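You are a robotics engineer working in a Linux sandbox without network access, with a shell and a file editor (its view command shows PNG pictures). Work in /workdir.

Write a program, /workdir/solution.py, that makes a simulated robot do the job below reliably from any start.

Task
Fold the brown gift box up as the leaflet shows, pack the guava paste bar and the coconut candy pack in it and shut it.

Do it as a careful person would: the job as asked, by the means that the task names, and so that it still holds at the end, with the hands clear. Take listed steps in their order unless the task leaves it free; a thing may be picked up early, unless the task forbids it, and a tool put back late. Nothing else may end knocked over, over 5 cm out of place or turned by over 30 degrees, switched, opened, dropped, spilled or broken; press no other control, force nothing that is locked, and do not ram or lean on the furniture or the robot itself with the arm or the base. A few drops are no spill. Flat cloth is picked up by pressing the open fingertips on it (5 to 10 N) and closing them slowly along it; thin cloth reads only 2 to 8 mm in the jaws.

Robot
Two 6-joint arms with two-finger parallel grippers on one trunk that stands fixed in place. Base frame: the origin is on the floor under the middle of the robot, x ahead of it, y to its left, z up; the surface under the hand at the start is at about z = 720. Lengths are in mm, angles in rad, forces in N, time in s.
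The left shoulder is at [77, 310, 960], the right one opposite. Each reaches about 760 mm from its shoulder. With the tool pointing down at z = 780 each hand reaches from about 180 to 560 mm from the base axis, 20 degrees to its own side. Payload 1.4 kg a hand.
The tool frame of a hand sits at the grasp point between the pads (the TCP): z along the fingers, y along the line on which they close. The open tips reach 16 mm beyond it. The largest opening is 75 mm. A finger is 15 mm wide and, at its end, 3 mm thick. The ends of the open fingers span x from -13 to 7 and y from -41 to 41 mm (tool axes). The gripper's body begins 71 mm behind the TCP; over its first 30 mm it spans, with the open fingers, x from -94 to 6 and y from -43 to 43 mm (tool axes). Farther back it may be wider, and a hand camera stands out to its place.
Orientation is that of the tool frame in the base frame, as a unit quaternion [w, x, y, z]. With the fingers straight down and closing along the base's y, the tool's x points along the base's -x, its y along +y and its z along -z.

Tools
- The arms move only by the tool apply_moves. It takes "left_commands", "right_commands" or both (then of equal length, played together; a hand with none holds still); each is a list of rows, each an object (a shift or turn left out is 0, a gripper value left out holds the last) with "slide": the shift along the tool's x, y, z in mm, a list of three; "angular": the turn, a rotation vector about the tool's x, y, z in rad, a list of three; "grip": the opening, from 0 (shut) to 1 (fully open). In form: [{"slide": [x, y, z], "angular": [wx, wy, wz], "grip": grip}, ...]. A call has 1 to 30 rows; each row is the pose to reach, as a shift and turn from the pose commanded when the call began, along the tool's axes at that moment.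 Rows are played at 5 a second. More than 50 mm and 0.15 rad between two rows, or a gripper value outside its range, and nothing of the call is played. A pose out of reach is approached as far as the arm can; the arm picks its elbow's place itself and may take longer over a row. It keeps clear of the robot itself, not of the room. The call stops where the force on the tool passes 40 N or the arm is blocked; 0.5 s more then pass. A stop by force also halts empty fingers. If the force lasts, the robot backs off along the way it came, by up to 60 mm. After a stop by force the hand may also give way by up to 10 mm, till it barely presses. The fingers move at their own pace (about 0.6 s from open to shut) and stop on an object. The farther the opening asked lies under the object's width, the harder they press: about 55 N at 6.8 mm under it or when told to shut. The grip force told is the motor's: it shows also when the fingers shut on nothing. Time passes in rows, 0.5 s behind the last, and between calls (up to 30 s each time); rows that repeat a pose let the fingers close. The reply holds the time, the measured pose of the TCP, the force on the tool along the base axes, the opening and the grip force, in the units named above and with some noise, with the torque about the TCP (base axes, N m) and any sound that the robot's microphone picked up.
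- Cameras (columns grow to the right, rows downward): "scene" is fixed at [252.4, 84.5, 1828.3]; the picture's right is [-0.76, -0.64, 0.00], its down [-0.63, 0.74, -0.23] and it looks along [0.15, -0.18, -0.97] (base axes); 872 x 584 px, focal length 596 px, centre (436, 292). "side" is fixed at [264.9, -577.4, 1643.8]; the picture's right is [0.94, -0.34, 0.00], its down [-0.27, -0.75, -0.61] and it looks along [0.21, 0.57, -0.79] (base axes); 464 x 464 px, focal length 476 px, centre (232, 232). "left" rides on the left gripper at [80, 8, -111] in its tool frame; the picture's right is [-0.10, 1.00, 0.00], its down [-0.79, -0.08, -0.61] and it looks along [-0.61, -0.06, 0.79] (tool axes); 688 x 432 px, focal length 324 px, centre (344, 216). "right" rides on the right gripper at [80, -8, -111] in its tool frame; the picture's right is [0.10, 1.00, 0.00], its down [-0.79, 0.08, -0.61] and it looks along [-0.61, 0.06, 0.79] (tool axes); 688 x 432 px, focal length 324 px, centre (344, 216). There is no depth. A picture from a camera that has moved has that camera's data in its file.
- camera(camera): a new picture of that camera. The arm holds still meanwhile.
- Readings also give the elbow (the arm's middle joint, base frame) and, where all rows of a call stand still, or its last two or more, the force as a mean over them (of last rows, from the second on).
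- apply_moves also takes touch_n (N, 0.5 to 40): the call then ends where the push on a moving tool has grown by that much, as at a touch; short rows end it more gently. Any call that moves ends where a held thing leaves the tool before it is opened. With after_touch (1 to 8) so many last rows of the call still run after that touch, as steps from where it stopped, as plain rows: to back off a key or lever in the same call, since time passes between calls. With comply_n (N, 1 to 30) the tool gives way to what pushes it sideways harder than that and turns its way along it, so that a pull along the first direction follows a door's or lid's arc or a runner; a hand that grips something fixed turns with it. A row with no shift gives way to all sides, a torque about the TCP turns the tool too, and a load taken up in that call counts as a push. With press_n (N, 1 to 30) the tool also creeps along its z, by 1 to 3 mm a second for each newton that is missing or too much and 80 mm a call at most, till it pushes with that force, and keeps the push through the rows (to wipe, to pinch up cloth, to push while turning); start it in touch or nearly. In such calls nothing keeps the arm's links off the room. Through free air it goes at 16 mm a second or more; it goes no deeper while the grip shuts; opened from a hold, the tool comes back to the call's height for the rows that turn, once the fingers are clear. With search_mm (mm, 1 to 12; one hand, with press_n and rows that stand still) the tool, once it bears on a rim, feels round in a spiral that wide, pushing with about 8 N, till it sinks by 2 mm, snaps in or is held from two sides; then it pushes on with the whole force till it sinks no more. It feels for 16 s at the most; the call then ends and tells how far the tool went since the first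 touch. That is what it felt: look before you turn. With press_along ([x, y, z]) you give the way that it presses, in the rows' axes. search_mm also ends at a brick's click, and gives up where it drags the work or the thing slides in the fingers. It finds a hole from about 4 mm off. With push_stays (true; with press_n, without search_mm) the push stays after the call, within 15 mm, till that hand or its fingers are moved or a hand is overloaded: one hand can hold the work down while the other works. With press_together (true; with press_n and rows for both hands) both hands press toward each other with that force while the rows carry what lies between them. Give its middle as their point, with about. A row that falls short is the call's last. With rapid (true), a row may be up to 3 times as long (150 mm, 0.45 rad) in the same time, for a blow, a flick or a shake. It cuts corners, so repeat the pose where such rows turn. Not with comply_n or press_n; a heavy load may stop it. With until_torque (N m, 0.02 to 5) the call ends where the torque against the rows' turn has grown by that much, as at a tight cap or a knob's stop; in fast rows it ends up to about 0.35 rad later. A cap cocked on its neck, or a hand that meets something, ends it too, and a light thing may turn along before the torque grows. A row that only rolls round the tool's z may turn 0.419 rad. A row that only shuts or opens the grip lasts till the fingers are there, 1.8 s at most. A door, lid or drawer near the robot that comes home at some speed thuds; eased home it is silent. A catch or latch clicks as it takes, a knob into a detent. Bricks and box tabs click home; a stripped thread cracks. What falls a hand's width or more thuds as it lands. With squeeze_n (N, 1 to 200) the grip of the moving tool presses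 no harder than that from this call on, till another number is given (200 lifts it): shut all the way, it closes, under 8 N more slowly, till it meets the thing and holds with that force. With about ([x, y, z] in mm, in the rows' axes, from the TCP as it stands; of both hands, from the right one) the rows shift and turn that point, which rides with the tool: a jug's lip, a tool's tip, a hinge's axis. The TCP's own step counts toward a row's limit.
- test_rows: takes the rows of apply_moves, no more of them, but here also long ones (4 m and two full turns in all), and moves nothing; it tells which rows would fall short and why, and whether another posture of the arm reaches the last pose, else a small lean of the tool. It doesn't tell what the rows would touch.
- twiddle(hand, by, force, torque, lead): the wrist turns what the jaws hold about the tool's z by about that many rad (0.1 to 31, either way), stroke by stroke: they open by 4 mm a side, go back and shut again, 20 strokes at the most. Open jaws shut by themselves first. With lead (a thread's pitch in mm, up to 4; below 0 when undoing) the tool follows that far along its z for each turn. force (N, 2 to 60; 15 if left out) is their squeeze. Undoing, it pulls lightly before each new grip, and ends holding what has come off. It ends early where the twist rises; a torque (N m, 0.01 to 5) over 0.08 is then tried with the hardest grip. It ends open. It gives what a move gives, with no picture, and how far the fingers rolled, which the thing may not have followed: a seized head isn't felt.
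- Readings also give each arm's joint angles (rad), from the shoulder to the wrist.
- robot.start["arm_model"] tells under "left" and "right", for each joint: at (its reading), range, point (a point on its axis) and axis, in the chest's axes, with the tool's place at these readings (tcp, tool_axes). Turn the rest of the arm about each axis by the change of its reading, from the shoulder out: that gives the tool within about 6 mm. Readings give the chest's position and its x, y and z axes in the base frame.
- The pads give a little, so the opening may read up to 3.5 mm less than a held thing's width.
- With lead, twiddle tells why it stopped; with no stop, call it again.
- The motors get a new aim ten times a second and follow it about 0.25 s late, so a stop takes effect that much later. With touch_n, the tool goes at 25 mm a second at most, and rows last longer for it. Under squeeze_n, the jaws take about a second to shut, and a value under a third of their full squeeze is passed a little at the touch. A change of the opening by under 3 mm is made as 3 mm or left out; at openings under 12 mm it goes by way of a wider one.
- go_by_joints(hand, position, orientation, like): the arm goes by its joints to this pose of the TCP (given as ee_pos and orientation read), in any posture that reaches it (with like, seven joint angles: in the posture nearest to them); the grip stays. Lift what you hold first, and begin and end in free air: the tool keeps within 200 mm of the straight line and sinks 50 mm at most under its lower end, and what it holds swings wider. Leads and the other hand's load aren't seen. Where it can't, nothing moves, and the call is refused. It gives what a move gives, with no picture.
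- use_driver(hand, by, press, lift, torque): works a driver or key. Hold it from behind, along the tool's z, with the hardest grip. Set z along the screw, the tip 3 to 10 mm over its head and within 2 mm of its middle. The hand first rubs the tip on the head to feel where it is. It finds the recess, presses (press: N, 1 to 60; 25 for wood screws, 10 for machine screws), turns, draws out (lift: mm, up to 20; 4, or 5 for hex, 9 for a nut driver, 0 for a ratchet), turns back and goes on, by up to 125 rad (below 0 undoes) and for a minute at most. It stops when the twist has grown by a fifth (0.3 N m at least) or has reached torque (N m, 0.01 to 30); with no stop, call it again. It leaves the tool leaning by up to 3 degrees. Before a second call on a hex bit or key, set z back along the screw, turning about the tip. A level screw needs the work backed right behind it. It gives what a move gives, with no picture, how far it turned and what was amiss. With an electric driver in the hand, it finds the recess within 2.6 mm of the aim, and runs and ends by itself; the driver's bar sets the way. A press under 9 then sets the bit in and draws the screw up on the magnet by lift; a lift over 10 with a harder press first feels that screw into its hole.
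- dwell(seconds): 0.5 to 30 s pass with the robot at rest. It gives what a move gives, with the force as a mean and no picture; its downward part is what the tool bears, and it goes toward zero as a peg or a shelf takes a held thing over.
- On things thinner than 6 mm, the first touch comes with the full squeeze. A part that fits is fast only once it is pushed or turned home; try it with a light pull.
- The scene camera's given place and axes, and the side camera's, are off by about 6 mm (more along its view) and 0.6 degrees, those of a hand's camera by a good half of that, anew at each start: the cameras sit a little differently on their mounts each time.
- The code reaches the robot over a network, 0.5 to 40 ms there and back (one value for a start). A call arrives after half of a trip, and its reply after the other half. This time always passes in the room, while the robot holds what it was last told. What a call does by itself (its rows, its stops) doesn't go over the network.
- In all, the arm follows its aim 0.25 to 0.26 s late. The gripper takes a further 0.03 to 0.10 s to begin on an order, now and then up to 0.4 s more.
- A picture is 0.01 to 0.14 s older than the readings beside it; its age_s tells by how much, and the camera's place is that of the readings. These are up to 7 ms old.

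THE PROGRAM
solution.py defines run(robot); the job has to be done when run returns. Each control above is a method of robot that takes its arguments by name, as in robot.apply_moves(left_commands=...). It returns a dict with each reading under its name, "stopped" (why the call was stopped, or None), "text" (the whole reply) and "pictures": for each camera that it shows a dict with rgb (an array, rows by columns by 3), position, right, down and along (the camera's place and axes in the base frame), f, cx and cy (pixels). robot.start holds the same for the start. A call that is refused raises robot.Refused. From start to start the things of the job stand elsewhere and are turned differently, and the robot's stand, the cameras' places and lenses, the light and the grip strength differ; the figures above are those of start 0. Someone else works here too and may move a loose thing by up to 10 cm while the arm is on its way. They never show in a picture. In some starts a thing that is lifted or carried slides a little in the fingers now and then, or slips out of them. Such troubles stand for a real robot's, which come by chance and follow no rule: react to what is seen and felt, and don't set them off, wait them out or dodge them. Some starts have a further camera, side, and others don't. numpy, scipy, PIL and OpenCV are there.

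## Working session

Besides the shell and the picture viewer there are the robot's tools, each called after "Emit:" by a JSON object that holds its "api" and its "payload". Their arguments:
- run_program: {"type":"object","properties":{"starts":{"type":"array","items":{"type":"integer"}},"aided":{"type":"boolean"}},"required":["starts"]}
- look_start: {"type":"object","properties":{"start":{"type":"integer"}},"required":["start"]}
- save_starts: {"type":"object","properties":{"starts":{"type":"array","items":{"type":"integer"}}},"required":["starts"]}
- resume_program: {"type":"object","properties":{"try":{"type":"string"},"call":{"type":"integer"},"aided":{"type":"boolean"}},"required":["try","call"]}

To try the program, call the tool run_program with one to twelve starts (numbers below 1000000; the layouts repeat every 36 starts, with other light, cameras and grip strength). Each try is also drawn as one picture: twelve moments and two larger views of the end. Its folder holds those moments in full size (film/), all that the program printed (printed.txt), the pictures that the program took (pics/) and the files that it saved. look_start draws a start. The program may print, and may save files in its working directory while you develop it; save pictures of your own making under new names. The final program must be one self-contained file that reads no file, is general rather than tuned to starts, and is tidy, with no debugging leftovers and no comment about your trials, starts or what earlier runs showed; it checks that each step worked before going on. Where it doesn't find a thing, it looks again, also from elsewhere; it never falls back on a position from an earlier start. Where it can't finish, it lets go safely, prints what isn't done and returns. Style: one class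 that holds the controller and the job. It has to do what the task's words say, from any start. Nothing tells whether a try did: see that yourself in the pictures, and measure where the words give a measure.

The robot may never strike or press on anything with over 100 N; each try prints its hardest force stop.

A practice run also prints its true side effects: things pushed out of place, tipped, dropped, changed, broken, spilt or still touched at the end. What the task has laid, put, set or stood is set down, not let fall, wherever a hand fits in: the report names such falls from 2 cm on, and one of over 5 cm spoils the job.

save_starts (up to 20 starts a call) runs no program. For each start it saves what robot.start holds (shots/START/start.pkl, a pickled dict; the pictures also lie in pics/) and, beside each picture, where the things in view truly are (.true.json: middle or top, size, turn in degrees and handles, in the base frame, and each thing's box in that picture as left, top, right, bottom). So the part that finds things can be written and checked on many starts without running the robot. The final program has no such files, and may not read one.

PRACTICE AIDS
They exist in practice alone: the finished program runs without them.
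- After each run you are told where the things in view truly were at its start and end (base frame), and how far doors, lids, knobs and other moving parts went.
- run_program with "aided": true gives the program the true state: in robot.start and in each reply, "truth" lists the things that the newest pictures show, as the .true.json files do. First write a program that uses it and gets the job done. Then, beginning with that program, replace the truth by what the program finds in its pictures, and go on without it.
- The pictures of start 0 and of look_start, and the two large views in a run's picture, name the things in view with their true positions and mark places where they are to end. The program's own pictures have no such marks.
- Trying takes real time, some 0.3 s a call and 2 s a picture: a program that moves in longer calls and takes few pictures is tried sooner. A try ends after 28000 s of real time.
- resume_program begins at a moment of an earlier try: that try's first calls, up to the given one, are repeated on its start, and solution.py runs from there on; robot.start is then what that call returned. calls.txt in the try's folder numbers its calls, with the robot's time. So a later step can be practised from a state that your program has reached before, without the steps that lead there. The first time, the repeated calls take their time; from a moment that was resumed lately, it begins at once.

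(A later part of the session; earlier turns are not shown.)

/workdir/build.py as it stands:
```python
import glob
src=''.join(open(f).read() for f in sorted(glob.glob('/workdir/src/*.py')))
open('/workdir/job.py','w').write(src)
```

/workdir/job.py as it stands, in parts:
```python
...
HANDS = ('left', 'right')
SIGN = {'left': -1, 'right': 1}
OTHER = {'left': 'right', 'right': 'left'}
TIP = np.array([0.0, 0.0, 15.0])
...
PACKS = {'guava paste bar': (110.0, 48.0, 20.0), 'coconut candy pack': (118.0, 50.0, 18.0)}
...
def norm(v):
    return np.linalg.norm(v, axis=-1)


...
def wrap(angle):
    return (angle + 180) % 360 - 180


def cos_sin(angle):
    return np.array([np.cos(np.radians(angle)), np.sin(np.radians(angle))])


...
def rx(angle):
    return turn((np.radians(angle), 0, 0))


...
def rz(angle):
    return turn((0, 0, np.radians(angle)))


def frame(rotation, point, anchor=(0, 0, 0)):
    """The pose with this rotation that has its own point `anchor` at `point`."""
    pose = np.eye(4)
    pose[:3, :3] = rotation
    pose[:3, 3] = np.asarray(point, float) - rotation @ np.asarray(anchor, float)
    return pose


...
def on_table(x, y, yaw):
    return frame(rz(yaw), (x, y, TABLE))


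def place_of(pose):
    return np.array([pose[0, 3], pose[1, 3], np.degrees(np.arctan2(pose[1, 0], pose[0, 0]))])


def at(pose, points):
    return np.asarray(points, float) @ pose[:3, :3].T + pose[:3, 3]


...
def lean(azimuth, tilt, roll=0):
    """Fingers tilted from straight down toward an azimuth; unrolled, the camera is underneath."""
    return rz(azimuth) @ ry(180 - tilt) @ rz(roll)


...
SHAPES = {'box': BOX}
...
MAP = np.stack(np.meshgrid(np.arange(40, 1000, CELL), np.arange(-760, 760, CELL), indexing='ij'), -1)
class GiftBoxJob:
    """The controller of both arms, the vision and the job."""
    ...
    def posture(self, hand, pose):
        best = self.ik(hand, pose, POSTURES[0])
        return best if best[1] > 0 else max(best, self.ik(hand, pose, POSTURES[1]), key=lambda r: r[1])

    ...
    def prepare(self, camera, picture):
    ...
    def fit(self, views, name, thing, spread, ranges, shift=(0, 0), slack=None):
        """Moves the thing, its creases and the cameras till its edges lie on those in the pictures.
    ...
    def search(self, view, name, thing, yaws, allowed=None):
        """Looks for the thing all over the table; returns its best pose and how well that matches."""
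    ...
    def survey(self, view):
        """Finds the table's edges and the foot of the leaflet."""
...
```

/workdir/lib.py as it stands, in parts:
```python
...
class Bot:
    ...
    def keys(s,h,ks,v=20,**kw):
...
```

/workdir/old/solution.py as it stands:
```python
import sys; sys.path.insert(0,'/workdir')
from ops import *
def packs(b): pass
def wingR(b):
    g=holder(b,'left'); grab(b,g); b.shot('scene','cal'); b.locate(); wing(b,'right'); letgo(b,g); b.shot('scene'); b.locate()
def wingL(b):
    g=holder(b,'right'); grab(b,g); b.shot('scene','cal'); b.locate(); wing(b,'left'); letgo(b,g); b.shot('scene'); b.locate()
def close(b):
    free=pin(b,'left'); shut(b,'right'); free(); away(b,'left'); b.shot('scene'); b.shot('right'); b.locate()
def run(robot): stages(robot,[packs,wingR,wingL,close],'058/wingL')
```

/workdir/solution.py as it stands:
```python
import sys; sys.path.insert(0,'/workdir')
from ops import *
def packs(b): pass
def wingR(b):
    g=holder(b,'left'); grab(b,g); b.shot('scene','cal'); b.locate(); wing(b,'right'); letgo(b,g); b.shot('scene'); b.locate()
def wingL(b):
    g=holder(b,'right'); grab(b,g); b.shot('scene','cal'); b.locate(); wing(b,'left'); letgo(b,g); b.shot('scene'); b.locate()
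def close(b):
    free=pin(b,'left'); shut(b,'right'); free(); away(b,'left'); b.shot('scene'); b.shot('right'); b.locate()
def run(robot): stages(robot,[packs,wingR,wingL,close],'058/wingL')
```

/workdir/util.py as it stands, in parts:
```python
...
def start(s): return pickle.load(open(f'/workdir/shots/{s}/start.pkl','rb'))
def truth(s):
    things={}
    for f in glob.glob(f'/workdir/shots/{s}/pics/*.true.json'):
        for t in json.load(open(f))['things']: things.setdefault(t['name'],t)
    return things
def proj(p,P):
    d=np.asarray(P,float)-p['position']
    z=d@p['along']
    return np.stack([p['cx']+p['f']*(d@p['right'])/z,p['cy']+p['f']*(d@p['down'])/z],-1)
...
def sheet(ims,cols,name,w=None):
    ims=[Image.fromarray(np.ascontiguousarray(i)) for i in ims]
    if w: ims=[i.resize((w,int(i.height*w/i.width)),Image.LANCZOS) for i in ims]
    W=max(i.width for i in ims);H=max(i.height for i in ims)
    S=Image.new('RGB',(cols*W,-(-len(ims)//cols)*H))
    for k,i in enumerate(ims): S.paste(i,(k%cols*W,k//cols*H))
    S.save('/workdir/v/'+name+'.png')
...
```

View /workdir/start0/pics/000_scene.png

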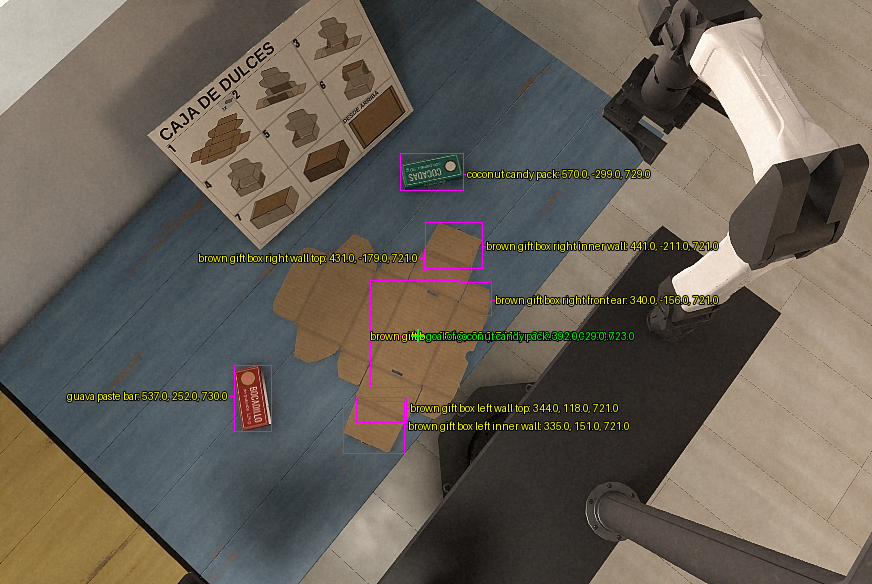

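```bash
cd /workdir; python build.py; cat > t1.py <<'E'
import util,time,sys
from job import *
np.set_printoptions(precision=1,suppress=True,linewidth=170)
for s in range(36):
    class R: start=util.start(s)
    j=GiftBoxJob(R); t=util.truth(s); t0=time.time()
    v=j.prepare('scene',R.start['pictures']['scene']); out=[]
    for name in SHAPES:
        th=dict(shape=SHAPES[name],pose=on_table(400,0,0),angles={n:0. for n in SHAPES[name]['names'][1:]})
        th['pose'],sc=j.search(v,name,th,range(0,360 if name=='box' else 180,6 if name=='box' else 10))
        th,((c,N,n),)=j.fit([v],name,th,{},(8,5,3,3),(10,6))
        j.things[name]=th
        T=t['brown gift box' if name=='box' else name]; p=place_of(th['pose'])
        out.append('%s %.2f n%d d%s yaw%.1f'%(name[:3],sc,n,p[:2]-T['centre'][:2],wrap(p[2]-T['yaw']) if name=='box' else wrap(2*(p[2]-T['yaw']))/2))
    j.survey(v)
    print(s,*out,{k:np.round(x).astype(int).tolist() for k,x in j.table.items()},'%.1fs'%(time.time()-t0),sep=' | ')
E
python t1.py; python -c "
import util
print(util.truth(0).keys()); print({k:v for k,v in util.truth(0).items() if 'box' not in k})"
```

```text
0 | box 0.92 n285 d[13.1 -1.2] yaw0.7 | gua 0.80 n57 d[11.7 -1.6] yaw1.0 | coc 0.86 n47 d[15.3  2.4] yaw0.3 | {'front': 280, 'right': -660, 'left': 528, 'leaflet': [724, -396, 44]} | 0.8s
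1 | box 0.81 n243 d[0.4 2.5] yaw0.7 | gua 0.53 n33 d[ 1.1 -1.4] yaw1.4 | coc 0.36 n25 d[421.9 491.8] yaw43.3 | {'front': 176, 'right': -648, 'left': 528, 'leaflet': [648, -324, 152]} | 0.6s
2 | box 0.92 n281 d[2.3 6.5] yaw0.2 | gua 0.77 n62 d[0.5 7.2] yaw0.2 | coc 0.82 n58 d[4.1 7.8] yaw1.3 | {'front': 216, 'right': -704, 'left': 492, 'leaflet': [668, -324, 136]} | 0.6s
3 | box 0.85 n199 d[-5.1  4.5] yaw-0.5 | gua 0.76 n62 d[-1.   8.5] yaw-0.2 | coc 0.62 n43 d[-9.8  5.1] yaw-0.5 | {'front': 212, 'right': -660, 'left': 544, 'leaflet': [660, -304, 156]} | 0.6s
4 | box 0.72 n147 d[-8.1 -5.7] yaw-0.7 | gua 0.79 n62 d[-5.7 -6. ] yaw0.4 | coc 0.81 n43 d[ -5.1 -11.6] yaw-0.2 | {'front': 208, 'right': -420, 'left': 676, 'leaflet': [656, -164, 300]} | 0.6s
5 | box 0.67 n157 d[6.3 4.6] yaw-0.4 | gua 0.52 n42 d[6.3 6.3] yaw0.6 | coc 0.42 n46 d[-219.1   67. ] yaw-9.8 | {'front': 224, 'right': -604, 'left': 592, 'leaflet': [668, -204, 244]} | 0.6s
6 | box 0.78 n220 d[-11.6  -8.4] yaw0.2 | gua 0.27 n25 d[226.3  19. ] yaw-86.2 | coc 0.77 n46 d[-12.3  -5.4] yaw0.6 | {'front': 204, 'right': -620, 'left': 568, 'leaflet': [624, -176, 268]} | 0.6s
7 | box 0.91 n254 d[15.7 -2.8] yaw-0.4 | gua 0.74 n62 d[16.5 -2.4] yaw0.0 | coc 0.33 n30 d[-237.8   75.1] yaw89.0 | {'front': 332, 'right': -408, 'left': 612, 'leaflet': [740, -244, 320]} | 0.6s
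8 | box 0.58 n163 d[5.7 2.4] yaw0.2 | gua 0.38 n26 d[ 346.2 -161.2] yaw10.5 | coc 0.64 n31 d[7.7 2.4] yaw0.7 | {'front': 220, 'right': -332, 'left': 600, 'leaflet': [700, -360, 260]} | 0.5s
9 | box 0.84 n218 d[-3.2 -7.1] yaw1.2 | gua 0.43 n34 d[-7.3 -7.1] yaw-0.5 | coc 0.80 n65 d[-0.1 -4.7] yaw1.1 | {'front': 260, 'right': -572, 'left': 624, 'leaflet': [688, -228, 388]} | 0.6s
10 | box 0.90 n285 d[11.5 -0.7] yaw-0.4 | gua 0.75 n62 d[11.7 -5. ] yaw-0.8 | coc 0.76 n43 d[8.3 0.4] yaw-0.0 | {'front': 328, 'right': -660, 'left': 480, 'leaflet': [804, -284, 372]} | 0.6s
11 | box 0.68 n206 d[-1.   1.8] yaw-0.1 | gua 0.73 n61 d[-0.9  2.3] yaw-0.4 | coc 0.84 n41 d[ 4.8 -1.9] yaw-0.7 | {'front': 316, 'right': -664, 'left': 536, 'leaflet': [740, -408, 56]} | 0.5s
12 | box 0.80 n174 d[2.5 1.6] yaw0.5 | gua 0.29 n17 d[-141.5 -182. ] yaw57.1 | coc 0.63 n49 d[3.8 1.3] yaw-0.2 | {'front': 272, 'right': -712, 'left': 488, 'leaflet': [704, -276, 172]} | 0.5s
13 | box 0.94 n280 d[ 8.8 -6.3] yaw-0.1 | gua 0.78 n61 d[12.2 -6.4] yaw-0.7 | coc 0.78 n41 d[ 7.5 -5.9] yaw-0.2 | {'front': 276, 'right': -668, 'left': 528, 'leaflet': [744, -268, 188]} | 0.6s
14 | box 0.90 n276 d[-9.   4.8] yaw-0.4 | gua 0.75 n62 d[-9.7  5.2] yaw0.0 | coc 0.84 n50 d[-5.7  5.8] yaw0.2 | {'front': 256, 'right': -528, 'left': 540, 'leaflet': [697, -192, 284]} | 0.7s
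15 | box 0.66 n98 d[ 1.4 -1.5] yaw-1.4 | gua 0.47 n38 d[ 465.6 -611.8] yaw44.9 | coc 0.52 n29 d[-2.6 -6.9] yaw-1.1 | {'front': 160, 'right': -676, 'left': 536, 'leaflet': [652, -292, 348]} | 0.6s
16 | box 0.69 n183 d[-15.2  -4.9] yaw-0.5 | gua 0.43 n36 d[-14.3  -7.6] yaw0.4 | coc 0.44 n23 d[ -10.  -363.1] yaw-36.0 | {'front': 204, 'right': -712, 'left': 472, 'leaflet': [624, -396, 64]} | 0.6s
17 | box 0.94 n273 d[3.6 1.6] yaw0.3 | gua 0.68 n55 d[4.3 3.7] yaw0.9 | coc 0.79 n42 d[ 5.9 -0.4] yaw-0.3 | {'front': 220, 'right': -560, 'left': 636, 'leaflet': [702, -360, 288]} | 0.6s
18 | box 0.90 n289 d[-2.9 -4.6] yaw0.1 | gua 0.78 n61 d[-1.  -5.4] yaw-0.2 | coc 0.82 n58 d[-3.2 -3.5] yaw-0.2 | {'front': 312, 'right': -716, 'left': 476, 'leaflet': [792, -360, 304]} | 0.6s
19 | box 0.94 n244 d[-3.4 -5. ] yaw-0.4 | gua 0.78 n62 d[-1.6 -5.1] yaw0.2 | coc 0.77 n60 d[-2.4 -8.1] yaw0.1 | {'front': 212, 'right': -624, 'left': 580, 'leaflet': [604, -232, 220]} | 0.6s
20 | box 0.81 n176 d[-5.9 -0.1] yaw0.7 | gua 0.29 n25 d[  72.8 -796.5] yaw46.0 | coc 0.54 n22 d[-2.   5.1] yaw0.6 | {'front': 172, 'right': -560, 'left': 624, 'leaflet': [612, -176, 296]} | 0.6s
21 | box 0.93 n262 d[ 8.5 -3.2] yaw-0.7 | gua 0.53 n44 d[11.4 -3.4] yaw-1.1 | coc 0.84 n35 d[ 8.2 -3. ] yaw-0.3 | {'front': 176, 'right': -528, 'left': 452, 'leaflet': [644, -208, 244]} | 0.7s
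22 | box 0.67 n237 d[10.2 -4.3] yaw-0.4 | gua 0.43 n25 d[461.6 -91.8] yaw80.3 | coc 0.81 n35 d[10.2 -2.8] yaw-0.5 | {'front': 328, 'right': -716, 'left': 476, 'leaflet': [784, -324, 352]} | 0.6s
23 | box 0.68 n184 d[ 2.5 -6.9] yaw0.3 | gua 0.83 n41 d[ 3.  -8.1] yaw-0.3 | coc 0.57 n54 d[ 2.6 -3.8] yaw0.2 | {'front': 268, 'right': -620, 'left': 572, 'leaflet': [676, -116, 352]} | 0.6s
24 | box 0.86 n270 d[ 1.4 -1.2] yaw0.1 | gua 0.76 n61 d[ 1.2 -1.4] yaw0.3 | coc 0.40 n31 d[-190.1   -7. ] yaw-45.8 | {'front': 216, 'right': -668, 'left': 532, 'leaflet': [680, -300, 164]} | 0.6s
25 | box 0.90 n271 d[-1.8  0.1] yaw-0.2 | gua 0.83 n60 d[ 0.2 -2. ] yaw-0.0 | coc 0.82 n53 d[-2.  3.] yaw-0.8 | {'front': 260, 'right': -712, 'left': 480, 'leaflet': [684, -356, 116]} | 0.6s
26 | box 0.70 n155 d[-1.3 -3.3] yaw-0.8 | gua 0.74 n62 d[1.  1.3] yaw-0.7 | coc 0.78 n46 d[-4.6 -2.7] yaw-0.2 | {'front': 360, 'right': -568, 'left': 636, 'leaflet': [832, -288, 372]} | 0.6s
27 | box 0.78 n190 d[-3.2  7. ] yaw0.1 | gua 0.48 n34 d[-2.6  5.5] yaw-0.1 | coc 0.42 n27 d[412.7 538.5] yaw23.5 | {'front': 212, 'right': -552, 'left': 640, 'leaflet': [684, -236, 344]} | 0.6s
28 | box 0.77 n185 d[-14.5   7.2] yaw0.2 | gua 0.70 n62 d[-15.7   8.4] yaw-0.2 | coc 0.65 n54 d[-14.4   8.4] yaw0.8 | {'front': 252, 'right': -508, 'left': 692, 'leaflet': [712, -164, 304]} | 0.6s
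29 | box 0.77 n180 d[7.  0.6] yaw-0.2 | gua 0.43 n30 d[423.1 -48.6] yaw6.1 | coc 0.76 n57 d[ 7.7 -3.1] yaw0.4 | {'front': 172, 'right': -716, 'left': 484, 'leaflet': [652, -300, 152]} | 0.6s
30 | box 0.84 n206 d[-1.2 -5.2] yaw-0.0 | gua 0.56 n43 d[ 1.3 -3.9] yaw-0.7 | coc 0.72 n45 d[-1.8 -7.5] yaw0.1 | {'front': 212, 'right': -672, 'left': 528, 'leaflet': [680, -200, 256]} | 0.6s
31 | box 0.91 n278 d[9.8 4.1] yaw-0.5 | gua 0.79 n62 d[13.5  3.2] yaw-1.0 | coc 0.75 n62 d[6.7 2.9] yaw-0.7 | {'front': 324, 'right': -704, 'left': 484, 'leaflet': [746, -288, 156]} | 0.6s
32 | box 0.91 n253 d[-11.1  -7.2] yaw0.0 | gua 0.74 n62 d[-10.2  -8.1] yaw-0.5 | coc 0.84 n41 d[-12.2  -6.4] yaw-0.4 | {'front': 308, 'right': -620, 'left': 572, 'leaflet': [784, -272, 184]} | 0.6s
33 | box 0.83 n206 d[-2.3  0.7] yaw0.8 | gua 0.56 n36 d[-4.1  2.6] yaw-0.2 | coc 0.84 n22 d[-0.9  1.9] yaw-3.2 | {'front': 212, 'right': -612, 'left': 584, 'leaflet': [644, -288, 168]} | 0.6s
34 | box 0.88 n141 d[17.2 15. ] yaw-0.3 | gua 0.43 n25 d[523.4 -50.6] yaw72.0 | coc 0.81 n30 d[14.5 16.4] yaw0.6 | {'front': 228, 'right': -640, 'left': 420, 'leaflet': [676, -420, 192]} | 0.8s
35 | box 0.92 n280 d[-6.   8.6] yaw-0.2 | gua 0.81 n62 d[-4.3  8.9] yaw-1.0 | coc 0.77 n32 d[-5.7  8.4] yaw-0.9 | {'front': 312, 'right': -652, 'left': 544, 'leaflet': [776, -356, 272]} | 0.6s
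dict_keys(['brown gift box', 'guava paste bar', 'brown gift box inside', 'coconut candy pack', 'brown gift box left inner wall', 'brown gift box right inner wall', 'brown gift box right front ear', 'brown gift box right wall top', 'brown gift box left wall top'])
{'guava paste bar': {'name': 'guava paste bar', 'centre': [537.0, 252.0, 730.0], 'size': [110.0, 48.0, 20.0], 'yaw': 142.0, 'tilt': 0, 'foot_top_z': [720.0, 740.0], 'box': [201, 167, 246, 193]}, 'coconut candy pack': {'name': 'coconut candy pack', 'centre': [570.0, -299.0, 729.0], 'size': [118.0, 50.0, 18.0], 'yaw': 52.0, 'tilt': 0, 'foot_top_z': [720.0, 738.0], 'box': [310, 333, 347, 397]}}
```

```bash
cd /workdir; cat > t2.py <<'E'
import util,cv2,numpy as np
ims=[]
for s,n in [(1,'c'),(5,'c'),(6,'g'),(7,'c'),(8,'g'),(12,'g'),(15,'g'),(16,'c'),(20,'g'),(22,'g'),(24,'c'),(27,'c'),(29,'g'),(34,'g'),(9,'g'),(16,'g')]:
    p=util.start(s)['pictures']['scene']; t=util.truth(s); k=[k for k in t if k[0]==n][0]
    u=util.proj(p,t[k]['centre']).astype(int); im=cv2.copyMakeBorder(p['rgb'],100,100,100,100,0)[u[1]+20:u[1]+180,u[0]+20:u[0]+180].copy()
    im=cv2.resize(im,(240,240)); cv2.putText(im,f'{s}{n}',(3,15),0,.6,(255,255,0),2); cv2.circle(im,(120,120),3,(255,0,255),-1); ims.append(im)
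util.sheet(ims,6,'a')
E
python t2.py
```

```text
(no output)
```

View /workdir/v/a.png

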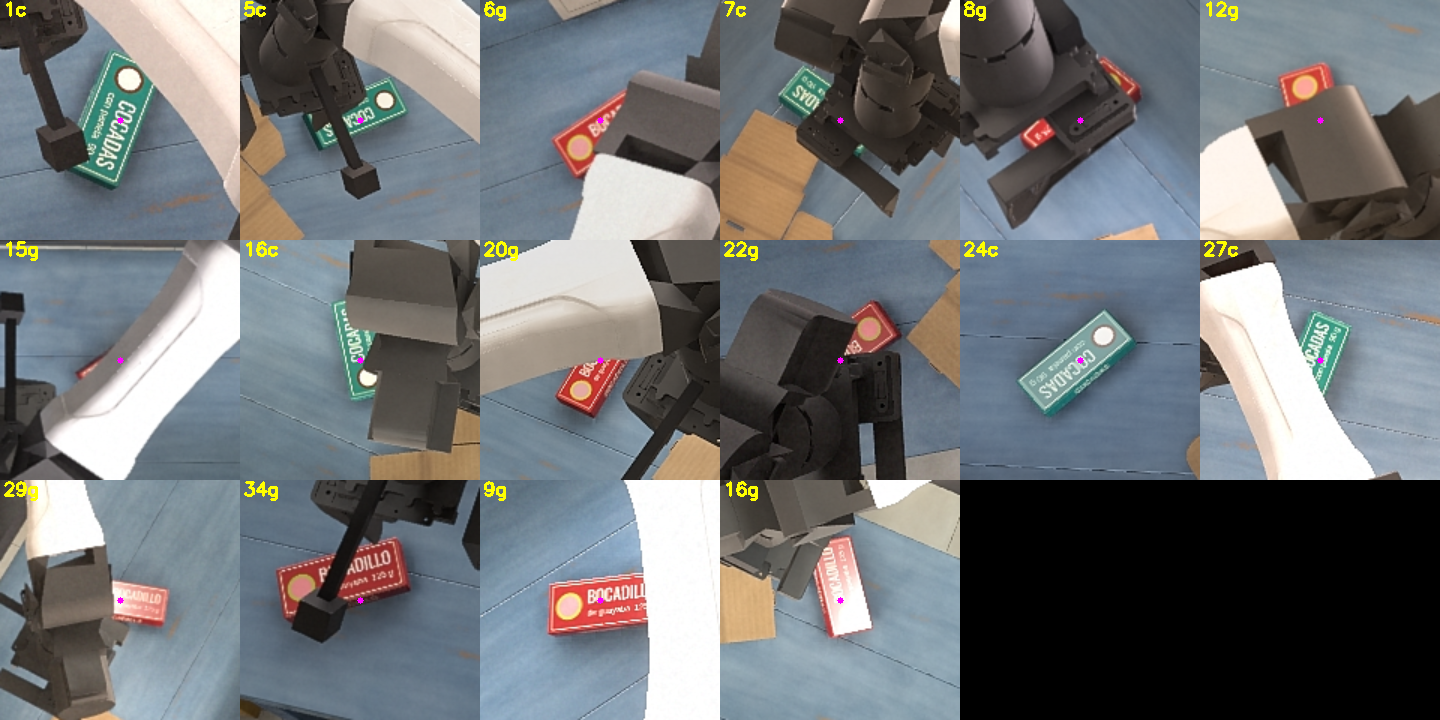

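```bash
cd /workdir; cat > t2.py <<'E'
import util,cv2,numpy as np
from job import *
import matplotlib; matplotlib.use('Agg'); import matplotlib.pyplot as P
E
python t2.py 2>&1 | tail -1; cat > t2.py <<'E'
import util,cv2,numpy as np
from job import *
np.set_printoptions(precision=2,suppress=True,linewidth=170)
ims=[]
for s in range(36):
    class R: start=util.start(s)
    j=GiftBoxJob(R); t=util.truth(s); p=R.start['pictures']['scene']
    im=cv2.remap(p['rgb'],*[a.astype(np.float32) for a in np.moveaxis(util.proj(p,np.dstack([MAP,np.full(MAP.shape[:2],720)]))-.5,-1,0)],cv2.INTER_LINEAR)[::-1,::-1].copy()
    f=lambda x,y:(int((756-y)/4),int((996-x)/4))
    for k in PACKS:
        c=t[k]; l,w,_=PACKS[k]; pts=at(on_table(*c['centre'][:2],c['yaw']),[(a*l/2,b*w/2,0) for a,b in((1,1),(1,-1),(-1,-1),(-1,1))])
        cv2.polylines(im,[np.array([f(*q[:2]) for q in pts])],True,(255,255,0))
    for sy in(1,-1): cv2.circle(im,f(60,300*sy),491//4,(0,255,0))
    cv2.putText(im,str(s),(3,15),0,.6,(255,255,0),2); ims.append(im[20:225])
util.sheet(ims[:20],4,'a');util.sheet(ims[20:],4,'b')
E
python t2.py
```

```text
ModuleNotFoundError: No module named 'matplotlib'
```

View /workdir/v/a.png

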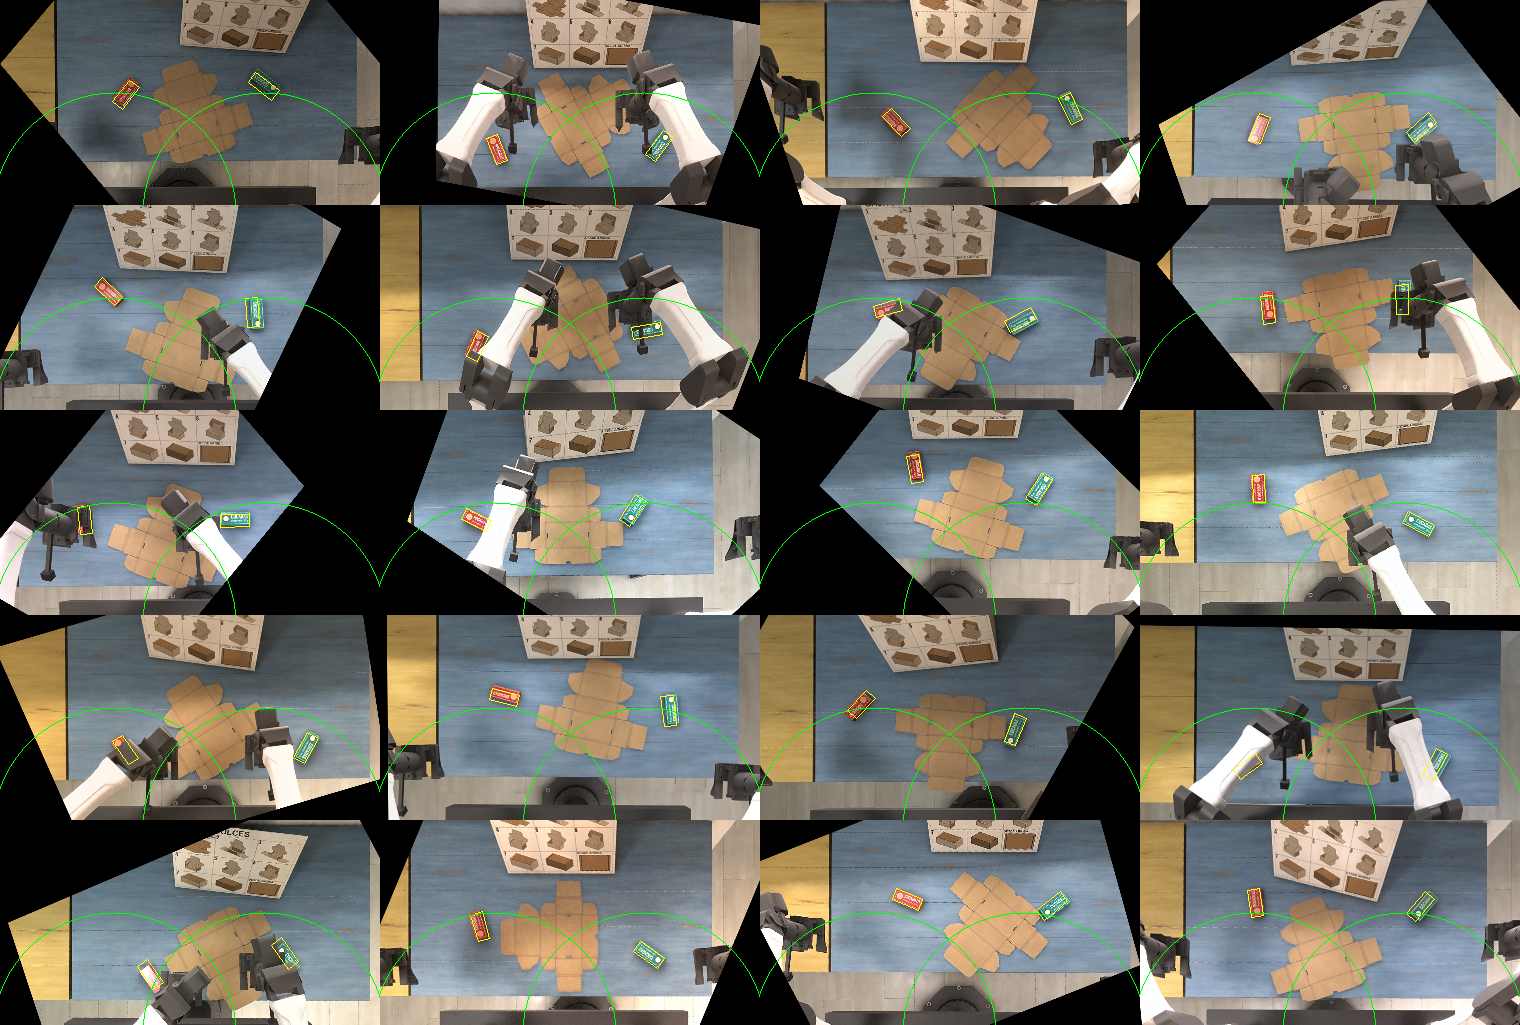

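```bash
cd /workdir; cat > t2.py <<'E'
import util,cv2,numpy as np
from job import *
np.set_printoptions(precision=2,suppress=True,linewidth=170)
class R: start=util.start(0)
j=GiftBoxJob(R)
for t in (0,12,20,30,40,45,50,63):
    r=400
    while j.posture('left',frame(lean(0,t),(60+r,300,725),TIP))[1]>0.03: r+=5
    print(t,r,end='; ')
print()
rows=[]
for s in range(36):
    t=util.truth(s)
    for k,h in zip(PACKS,HANDS):
        c=np.array(t[k]['centre'],float); yaw=t[k]['yaw']; d=c[:2]-(60,-300*SIGN[h]); rad=np.degrees(np.arctan2(d[1],d[0]))
        res={}
        for hh in HANDS:
          for tilt in (12,25,40):
            for side in (0,10,-10):
              for az in (yaw,yaw+180):
                p=np.r_[c[:2]-20*cos_sin(az)*(tilt>12),725]
                if j.posture(hh,frame(rz(az)@rx(side)@lean(0,tilt),p,TIP))[1]>0.04: res.setdefault(hh,(tilt,side))
        rows.append((int(norm(d)),s,k[:3],c[:2].tolist(),int(wrap(2*(yaw-rad))/2),res.get(h),res.get(OTHER[h])))
for r in sorted(rows)[::-1][:34]: print(r)
E
python t2.py
```

```text
0 490; 12 545; 20 580; 30 625; 40 665; 45 685; 50 700; 63 735; 
(642, 10, 'gua', [681.0, 137.0], 24, (40, 0), None)
(592, 31, 'coc', [650.0, -350.0], -20, (25, 0), None)
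(554, 18, 'gua', [598.0, 166.0], 81, (12, 10), None)
(547, 35, 'gua', [601.0, 213.0], 71, (12, 10), None)
(541, 11, 'gua', [601.0, 280.0], 5, (12, 0), None)
(540, 10, 'coc', [597.0, -360.0], -26, (12, 0), None)
(527, 13, 'gua', [586.0, 258.0], 79, (12, 0), None)
(524, 19, 'gua', [584.0, 294.0], 7, (12, 0), None)
(524, 18, 'coc', [572.0, -413.0], -39, (12, 0), None)
(521, 26, 'gua', [579.0, 349.0], 31, (12, 0), None)
(514, 19, 'coc', [570.0, -366.0], -32, (12, 0), None)
(510, 0, 'coc', [570.0, -299.0], 51, (12, 0), None)
(509, 4, 'gua', [569.0, 322.0], 44, (12, 0), None)
(505, 25, 'gua', [535.0, 126.0], 87, (12, 0), (40, 0))
(499, 14, 'gua', [557.0, 351.0], -48, (12, 0), None)
(490, 31, 'gua', [550.0, 283.0], -64, (12, 0), None)
(487, 30, 'coc', [525.0, -447.0], -11, (12, 0), None)
(482, 13, 'coc', [532.0, -399.0], 17, (12, 0), None)
(479, 28, 'coc', [532.0, -215.0], -23, (12, 0), None)
(479, 0, 'gua', [537.0, 252.0], -32, (12, 0), None)
(477, 7, 'coc', [537.0, -293.0], 0, (12, 0), None)
(467, 25, 'coc', [489.0, -486.0], 39, (12, 0), None)
(466, 32, 'coc', [525.0, -262.0], 38, (12, 0), None)
(465, 33, 'coc', [523.0, -254.0], 85, (12, 0), None)
(461, 33, 'gua', [521.0, 303.0], -14, (12, 0), None)
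(460, 2, 'coc', [481.0, -487.0], 48, (12, 0), None)
(456, 9, 'coc', [514.0, -255.0], -39, (12, 0), None)
(452, 21, 'coc', [508.0, -234.0], 35, (12, 0), None)
(446, 6, 'gua', [503.0, 244.0], -67, (12, 0), None)
(440, 7, 'gua', [497.0, 243.0], 14, (12, 0), None)
(432, 17, 'gua', [489.0, 355.0], 8, (12, 0), None)
(431, 23, 'gua', [491.0, 277.0], -16, (12, 0), None)
(430, 8, 'gua', [475.0, 416.0], -7, (12, 0), None)
(429, 35, 'coc', [479.0, -393.0], 21, (12, 0), None)
```

```bash
cd /workdir; for r in 043 044 045 046 047 048 049 050 051 052 053 054 055 056 057 058; do echo "== $r $(grep -h 'def run' runs/${r}_*/solution.py | cut -c1-160) $(wc -l < runs/${r}_*/log.txt)"; done; ls ck; cat runs/047*/solution.py runs/048*/solution.py | cut -c1-250 | head -50
```

```text
== 043 def run(robot): stages(robot,[ears2,roll,prop],'ears2') 35
== 044 def run(robot): stages(robot,[lifts,back2],'lifts') 25
== 045 def run(robot): stages(robot,[lifts,back2],'lifts') 27
== 046 def run(robot): stages(robot,[lifts,back2],'lifts') 27
== 047 def run(robot): stages(robot,[back2,turn2,ears2,lock2],'back2') 64
== 048 def run(robot): stages(robot,[back,turn2,ears2,up,lock2],'back') 80
== 049 def run(robot): stages(robot,[back,turn2,ears2,up,lock2],'ears2') 21
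== 050 def run(robot): stages(robot,[back,turn2,ears2,up,lock2],'049/up') 31
== 051 def run(robot): stages(robot,[back,turn2,ears2,up,lock2],'049/up') 37
== 052 def run(robot): stages(robot,[lock2,swap,earsL,upL,lockL],'051/lock2') 78
== 053 def run(robot): stages(robot,[lock2,swap,earsL,upL,lockL],'052/upL') 32
== 054 def run(robot): stages(robot,[lockL,seats,packs],'053/lockL') 45
== 055 def run(robot): stages(robot,[packs,tuck,wing],'054/packs') 43
== 056 def run(robot): stages(robot,[seats,tuck,packs,wingR,wingL,close],'054/seats') 102
== 057 def run(robot): stages(robot,[packs,wingR],'056/packs') 15
== 058 def run(robot): stages(robot,[packs,wingR,wingL,close],'056/packs') 81
back.pkl
back2.pkl
ears.pkl
ears2.pkl
front.pkl
front024.pkl
lifts.pkl
lock.pkl
lock2.pkl
place.pkl
prop.pkl
roll.pkl
test.pkl
turn.pkl
turn2.pkl
import sys; sys.path.insert(0,'/workdir')
from ops import *
def back2(b): pass
def turn2(b):
    g=Grip(b,'left',20,1,-5); g.take(); g.carry(445,0,238); g.leave(); b.shot('scene','cal'); b.locate(); b.angles('left')
    g=Grip(b,'left',50,-1,-26); g.take(60); g.carry(430,0,270); g.press(); b.shot('scene','cal'); b.locate()
def ears2(b):
    ear(b,'right','bearR'); b.shot('scene','cal'); b.locate(); ear(b,'right','fearR'); b.shot('scene'); b.locate()
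def lock2(b):
    g=Grip(b,'left',50,-1,-26); side(b,'right','R',g); b.shot('scene'); b.locate()
def run(robot): stages(robot,[back2,turn2,ears2,lock2],'back2')
import sys; sys.path.insert(0,'/workdir')
from ops import *
def back(b): pass
def turn2(b):
    g=Grip(b,'left',20,1,-5); g.take(); g.carry(445,0,238); g.leave(); b.shot('scene','cal'); b.locate(); b.angles('left')
    g=Grip(b,'left',50,-1,-26); g.take(60); g.carry(430,0,270); g.press(); b.shot('scene','cal'); b.locate()
def ears2(b):
    ear(b,'right','bearR'); b.shot('scene','cal'); b.locate(); ear(b,'right','fearR'); b.shot('scene'); b.locate()
def up(b):
    g=Grip(b,'left',50,-1,-26); side(b,'right','R',g)
def lock2(b):
    g=Grip(b,'left',50,-1,-26); roll(b,'right','R',g); b.shot('scene'); b.locate()
def run(robot): stages(robot,[back,turn2,ears2,up,lock2],'back')
```

```bash
cd /workdir; f(){ sed -e "s/'//g" -e 's/box \[/[/' -e 's/  */ /g' $1 | cut -c1-200; }; f runs/046*/log.txt | tail -14; f runs/048*/log.txt | head -64; grep -l "pinchlift" runs/*/solution.py | tr '\n' ' '; cat runs/052*/solution.py | tail -12
```

```text
 #57 [386.0, 7.0, 721.0] -177.0 0 {bearL: -6.8, bearR: -6.8, front: 24.8, back: 138.3, lid: -3.2, tuck: 18.5}
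top14 #58 right pt [-1.3 7.2 36.7] off aim [-1.3 -4.2 -1.1] push [ 0.5 -4. -10.6] w 0.0
 #58 [386.0, 7.0, 721.0] -177.0 0 {bearL: -11.8, bearR: -11.8, front: 24.8, back: 140.7, lid: -6.6, tuck: 17.5}
top16 #59 right pt [-1.2 6.7 35.1] off aim [-1.2 -3.5 -1.3] push [ 0.4 -4.6 -12.8] w 0.0
 #59 [386.0, 7.0, 721.0] -177.0 0 {bearL: -15.0, bearR: -15.0, front: 24.8, back: 142.1, lid: -8.9, tuck: 17.5}
top18 #60 right pt [-0.7 5.7 33.8] off aim [-0.7 -2.7 -0.4] push [ 0.4 -5.1 -15.5] w 0.0
 #60 [386.0, 7.0, 721.0] -177.0 0 {bearL: -18.9, bearR: -18.9, front: 24.8, back: 143.6, lid: -11.3, tuck: 17.5, wingL: -2.4}
top20 #61 right pt [-0.3 4.9 31.7] off aim [-0.3 -2.4 -0.9] push [ 0.2 -5.6 -17.6] w 0.0
 #61 [386.0, 7.0, 721.0] -177.0 0 {bearL: -23.0, bearR: -23.0, front: 24.8, back: 145.0, lid: -13.6, tuck: 17.5, wingL: -3.1}
held #62 right pt [-0.2 4.8 31.7] off aim [-0.2 -2.5 -0.9] push [ 0.2 -5.5 -17.6] w 0.0
 #62 [386.0, 7.0, 721.0] -177.0 0 {bearL: -24.1, bearR: -24.1, front: 24.8, back: 145.2, lid: -13.7, tuck: 17.5, wingL: -3.2}
rel #64 [386.0, 7.0, 721.0] -177.0 0 {bearL: -10.4, bearR: -10.4, front: 24.8, back: 85.3, tuck: 17.5}
free #66 [386.0, 7.0, 721.0] -177.0 0 {bearL: -10.4, bearR: -10.4, front: 24.8, back: 85.3, tuck: 17.5}
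== mark back2 call 66
grip #65 left pt [-21.9 -89.5 21.6] err [-1.9 0.1 2.5] rot [0.2 0.3 0.1] F [0.1 0.7 1. ] w 2.5
 #65 [386.0, 7.0, 722.0] -176.0 0 {front: 23.9, back: 76.5, tuck: 20.8}
up #66 left pt [-21.7 -49.7 45.7] err [-1.7 6.3 18.3] rot [ 2. 0.1 -0.6] F [ 6.6 -5.1 6.1] w 2.5
 #66 [386.0, 7.0, 721.0] -177.0 0 {front: 87.9, back: 76.1, tuck: 20.8}
trim #68 left pt [-19.9 -51.6 47.4] off aim [0.1 3.5 2.6] push [-0.2 -1.3 -0.7] w 2.5
 #68 [450.0, -2.0, 722.0] -122.0 0 {front: 82.8, back: 73.4, tuck: 20.8}
trim #69 left pt [-20.1 -53.6 47.2] off aim [-0.1 1.5 2.3] push [-0. -1.4 -1.5] w 2.5
 #69 [447.0, -1.0, 722.0] -122.0 0 {front: 83.5, back: 73.2, tuck: 20.8}
left #72 [450.0, -3.0, 721.0] -122.0 0 {front: 45.4, back: 72.6, tuck: 20.8}
grip #75 left pt [-50.7 -67.7 43.2] err [-0.7 4.8 5.3] rot [ 1.6 0.2 -0.2] F [ 0.1 -1.3 1.7] w 2.5
 #75 [455.0, -5.0, 724.0] -121.0 3 {front: 56.1, back: 70.4, tuck: 20.8}
up #76 left pt [-51.1 -51.2 43.4] err [ 2.4 12.3 16.7] rot [ 3.2 -1.1 -0.3] F [-0.6 -3.6 5.7] w 2.5
 #76 [450.0, -2.0, 721.0] -122.0 0 {front: 88.9, back: 70.6, tuck: 20.8}
trim #78 left pt [-48.5 -50.4 47.5] off aim [1.5 4.8 2.6] push [ 0.3 -1.3 -0.4] w 2.5
 #78 [438.0, -2.0, 723.0] -90.0 2 {front: 81.1, back: 70.1, tuck: 20.8}
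trim #79 left pt [-49.3 -54. 46.3] off aim [0.7 1.2 1.5] push [ 0.6 -1.3 -1. ] w 2.5
 #79 [434.0, -1.0, 723.0] -89.0 1 {front: 82.6, back: 70.2, tuck: 20.8}
press #80 left pt [-54.3 -59.2 40.5] off aim [-4.3 -7.7 -3. ] push [ 0.2 -1.4 -19.9] w 2.5
 #80 [428.0, 0.0, 722.0] -89.0 0 {front: 89.2, back: 70.3, tuck: 20.8}
== mark turn2 call 81
at #83 right pt [118.4 82.6 23.4] off aim [-0.1 1. 3.3] push [-0.6 0.2 -0.6] w 0.0
 #83 [428.0, 0.0, 722.0] -89.0 0 {front: 89.3, back: 70.3, tuck: 20.8}
135 #84 right pt [64.9 27.2 18.3] off aim [ 1.7 -3.9 -4.1] push [-0.5 0.6 0.1] w 0.0
 #84 [428.0, 0.0, 721.0] -89.0 0 {bearR: 126.6, front: 89.3, back: 74.2, tuck: 20.8}
held #87 right pt [57.8 36.5 22.6] off aim [ 0.2 -0.8 -0.1] push [-1.1 0.9 -0.4] w 0.0
 #87 [428.0, 0.0, 721.0] -89.0 0 {bearR: 144.9, front: 89.4, back: 67.0, tuck: 20.8}
rel #88 [428.0, 0.0, 722.0] -89.0 0 {bearR: 84.6, front: 89.4, back: 67.0, tuck: 20.8}
at #91 right pt [118.1 -68.7 24.2] off aim [-0.9 1.1 2.2] push [-0.9 0.3 -1.6] w 0.0
 #91 [428.0, 0.0, 721.0] -89.0 0 {bearR: 84.6, front: 89.4, back: 67.0, tuck: 20.8}
135 #92 right pt [ 70.9 -22.8 20.7] off aim [ 5.5 0.5 -1.4] push [-1.3 -0. -0.7] w 0.0
 #92 [428.0, 0.0, 722.0] -89.0 0 {fearR: 131.6, bearR: 84.6, front: 89.6, back: 67.0, tuck: 20.8}
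held #95 right pt [ 59.3 -28.4 21.2] off aim [ 0.9 1.3 -0.8] push [-0.9 -0.3 0.5] w 0.0
 #95 [428.0, 0.0, 722.0] -89.0 0 {fearR: 151.8, bearR: 84.6, front: 89.5, back: 67.0, tuck: 20.8}
rel #96 [428.0, 0.0, 722.0] -89.0 0 {fearR: 88.9, bearR: 84.6, front: 89.5, back: 67.0, tuck: 20.8}
== mark ears2 call 97
lifted #99 [431.0, -1.0, 738.0] -89.0 18 {fearR: 88.9, bearR: 84.6, front: 70.8, back: 67.1, tuck: 20.8}
under #100 right pt [192.4 -22.6 18.7] off aim [133.9 7.1 -3.3] push [-1.3 -0.6 -0.1] w 0.0
 #100 [430.0, 1.0, 737.0] -89.0 17 {outerR: 5.4, topR: 2.9, innerR: 2.5, fearR: 88.9, bearR: 84.5, front: 71.6, back: 67.1, tuck: 20.8}
down #101 [429.0, 3.0, 722.0] -88.0 0 {outerR: 10.4, topR: 6.1, innerR: 5.4, fearR: 88.9, bearR: 84.5, front: 77.4, back: 67.4, tuck: 20.8}
pre #103 [429.0, 3.0, 722.0] -88.0 0 {outerR: 17.3, fearR: 88.9, bearR: 84.5, front: 77.1, back: 67.4, tuck: 20.8}
upright #107 right pt [77.2 61.5 29.8] off aim [ 1.2 3.6 -4. ] push [ 0.9 -1.3 0.7] w 0.0
 #107 [429.0, 3.0, 722.0] -89.0 1 {outerR: 17.3, fearR: 88.9, bearR: 84.5, front: 90.4, back: 91.5, tuck: 20.8}
rel #108 [429.0, 3.0, 721.0] -89.0 0 {outerR: 17.2, fearR: 88.9, bearR: 84.5, front: 89.5, back: 77.3, tuck: 20.8}
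88 #111 right pt [101.9 -14.6 80. ] off aim [1.3 0.4 0.6] push [-1.7 0.8 -0. ] w 60.0
 #111 [429.0, 3.0, 721.0] -89.0 0 {outerR: 87.5, topR: 5.4, innerR: 4.4, fearR: 89.3, bearR: 88.7, front: 89.6, back: 76.9, tuck: 20.8}
== mark up call 111
55 #114 right pt [ 79.5 -14.2 69.2] off aim [2.2 0.8 0.1] push [-2.4 0.7 -1.8] w 61.0
 #114 [429.0, 3.0, 721.0] -89.0 0 {outerR: 90.4, topR: 38.1, innerR: 12.7, fearR: 90.1, bearR: 90.2, front: 89.6, back: 76.9, tuck: 20.8}
100 #117 right pt [ 69.3 -13.8 58.1] off aim [-1. 1.2 3.7] push [-1.2 1. -3. ] w 51.0
 #117 [429.0, 3.0, 721.0] -89.0 0 {outerR: 90.4, topR: 67.5, innerR: 21.7, fearR: 90.1, bearR: 94.9, front: 89.6, back: 77.2, tuck: 20.8}
130 #119 right pt [ 69.5 -12.7 51.3] off aim [-2.8 2.3 7.5] push [-1.4 2.1 -6.3] w 38.0
 #119 [429.0, 3.0, 721.0] -89.0 0 {outerR: 90.4, topR: 74.4, innerR: 38.2, fearR: 90.0, bearR: 98.0, front: 89.6, back: 77.6, tuck: 20.8}
160 #121 right pt [ 76.4 -10.7 42.1] off aim [-2.2 4.3 6.5] push [-0.4 1. -5.4] w 22.0
 #121 [429.0, 3.0, 721.0] -89.0 0 {outerR: 90.0, topR: 67.6, innerR: 85.6, fearR: 89.5, bearR: 93.0, front: 89.6, back: 77.6, tuck: 20.8}
172 #122 right pt [ 80. -10.7 41.1] off aim [-2.1 4.3 7.6] push [-0.2 1.5 -6.3] w 13.2
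 #122 [429.0, 3.0, 721.0] -89.0 0 {outerR: 90.1, topR: 65.4, innerR: 104.3, fearR: 89.6, bearR: 91.5, front: 89.5, back: 77.7, tuck: 20.8}
squeeze #123 right pt [ 81.6 -10.2 41.5] off aim [-2.9 4.8 7. ] push [-0.3 0.8 -3.3] w 10.5
 #123 [429.0, 3.0, 721.0] -89.0 0 {outerR: 90.0, topR: 62.9, innerR: 112.5, fearR: 89.6, bearR: 90.4, front: 89.6, back: 78.2, tuck: 20.8}
front #124 [429.0, 3.0, 721.0] -89.0 0 {outerR: 90.1, topR: 62.6, innerR: 113.3, fearR: 89.6, bearR: 90.4, front: 90.1, back: 78.4, tuck: 20.8}
F8 #125 right pt [ 82.5 -11.4 39.7] off aim [-2. 3.6 5.2] push [ -0.2 0.6 -10.4] w 9.0
 #125 [429.0, 3.0, 721.0] -89.0 0 {outerR: 90.3, topR: 61.3, innerR: 118.1, fearR: 89.9, bearR: 90.0, front: 90.1, back: 78.7, tuck: 20.8}
F14 #126 right pt [ 82.7 -12.9 37.9] off aim [-1.8 2.1 3.4] push [ -0.2 0.5 -15.6] w 8.8
 #126 [429.0, 3.0, 721.0] -89.0 0 {outerR: 90.4, topR: 61.1, innerR: 118.5, fearR: 89.9, bearR: 90.0, front: 90.1, back: 78.9, tuck: 20.8}
F20 #127 right pt [ 82.6 -14.8 30.6] off aim [-1.9 0.2 -3.9] push [ 0.4 -1.3 -17.1] w 9.0
runs/024_start15/solution.py runs/025_start15/solution.py runs/031_start15/solution.py runs/032_start15/solution.py def swap(b):
    g=Grip(b,'left',50,-1,-26)
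    b.keys('left',[g.K(88,0,2,rows=3),g.K(88,30,rows=4),g.K(88,30,0,70)],v=15); b.angles('left off')
    away(b,'left'); b.shot('scene'); b.locate()
    g=Grip(b,'right',-50,1,26); g.take(); g.carry(430,0,270); g.press(); b.shot('scene','cal'); b.locate()
def earsL(b):
    ear(b,'left','bearL'); b.shot('scene','cal'); b.locate(); ear(b,'left','fearL'); b.shot('scene'); b.locate()
def upL(b):
    g=Grip(b,'right',-50,1,26); side(b,'left','L',g)
def lockL(b):
    g=Grip(b,'right',-50,1,26); roll(b,'left','L',g); b.shot('scene'); b.locate()
def run(robot): stages(robot,[lock2,swap,earsL,upL,lockL],'051/lock2')
```

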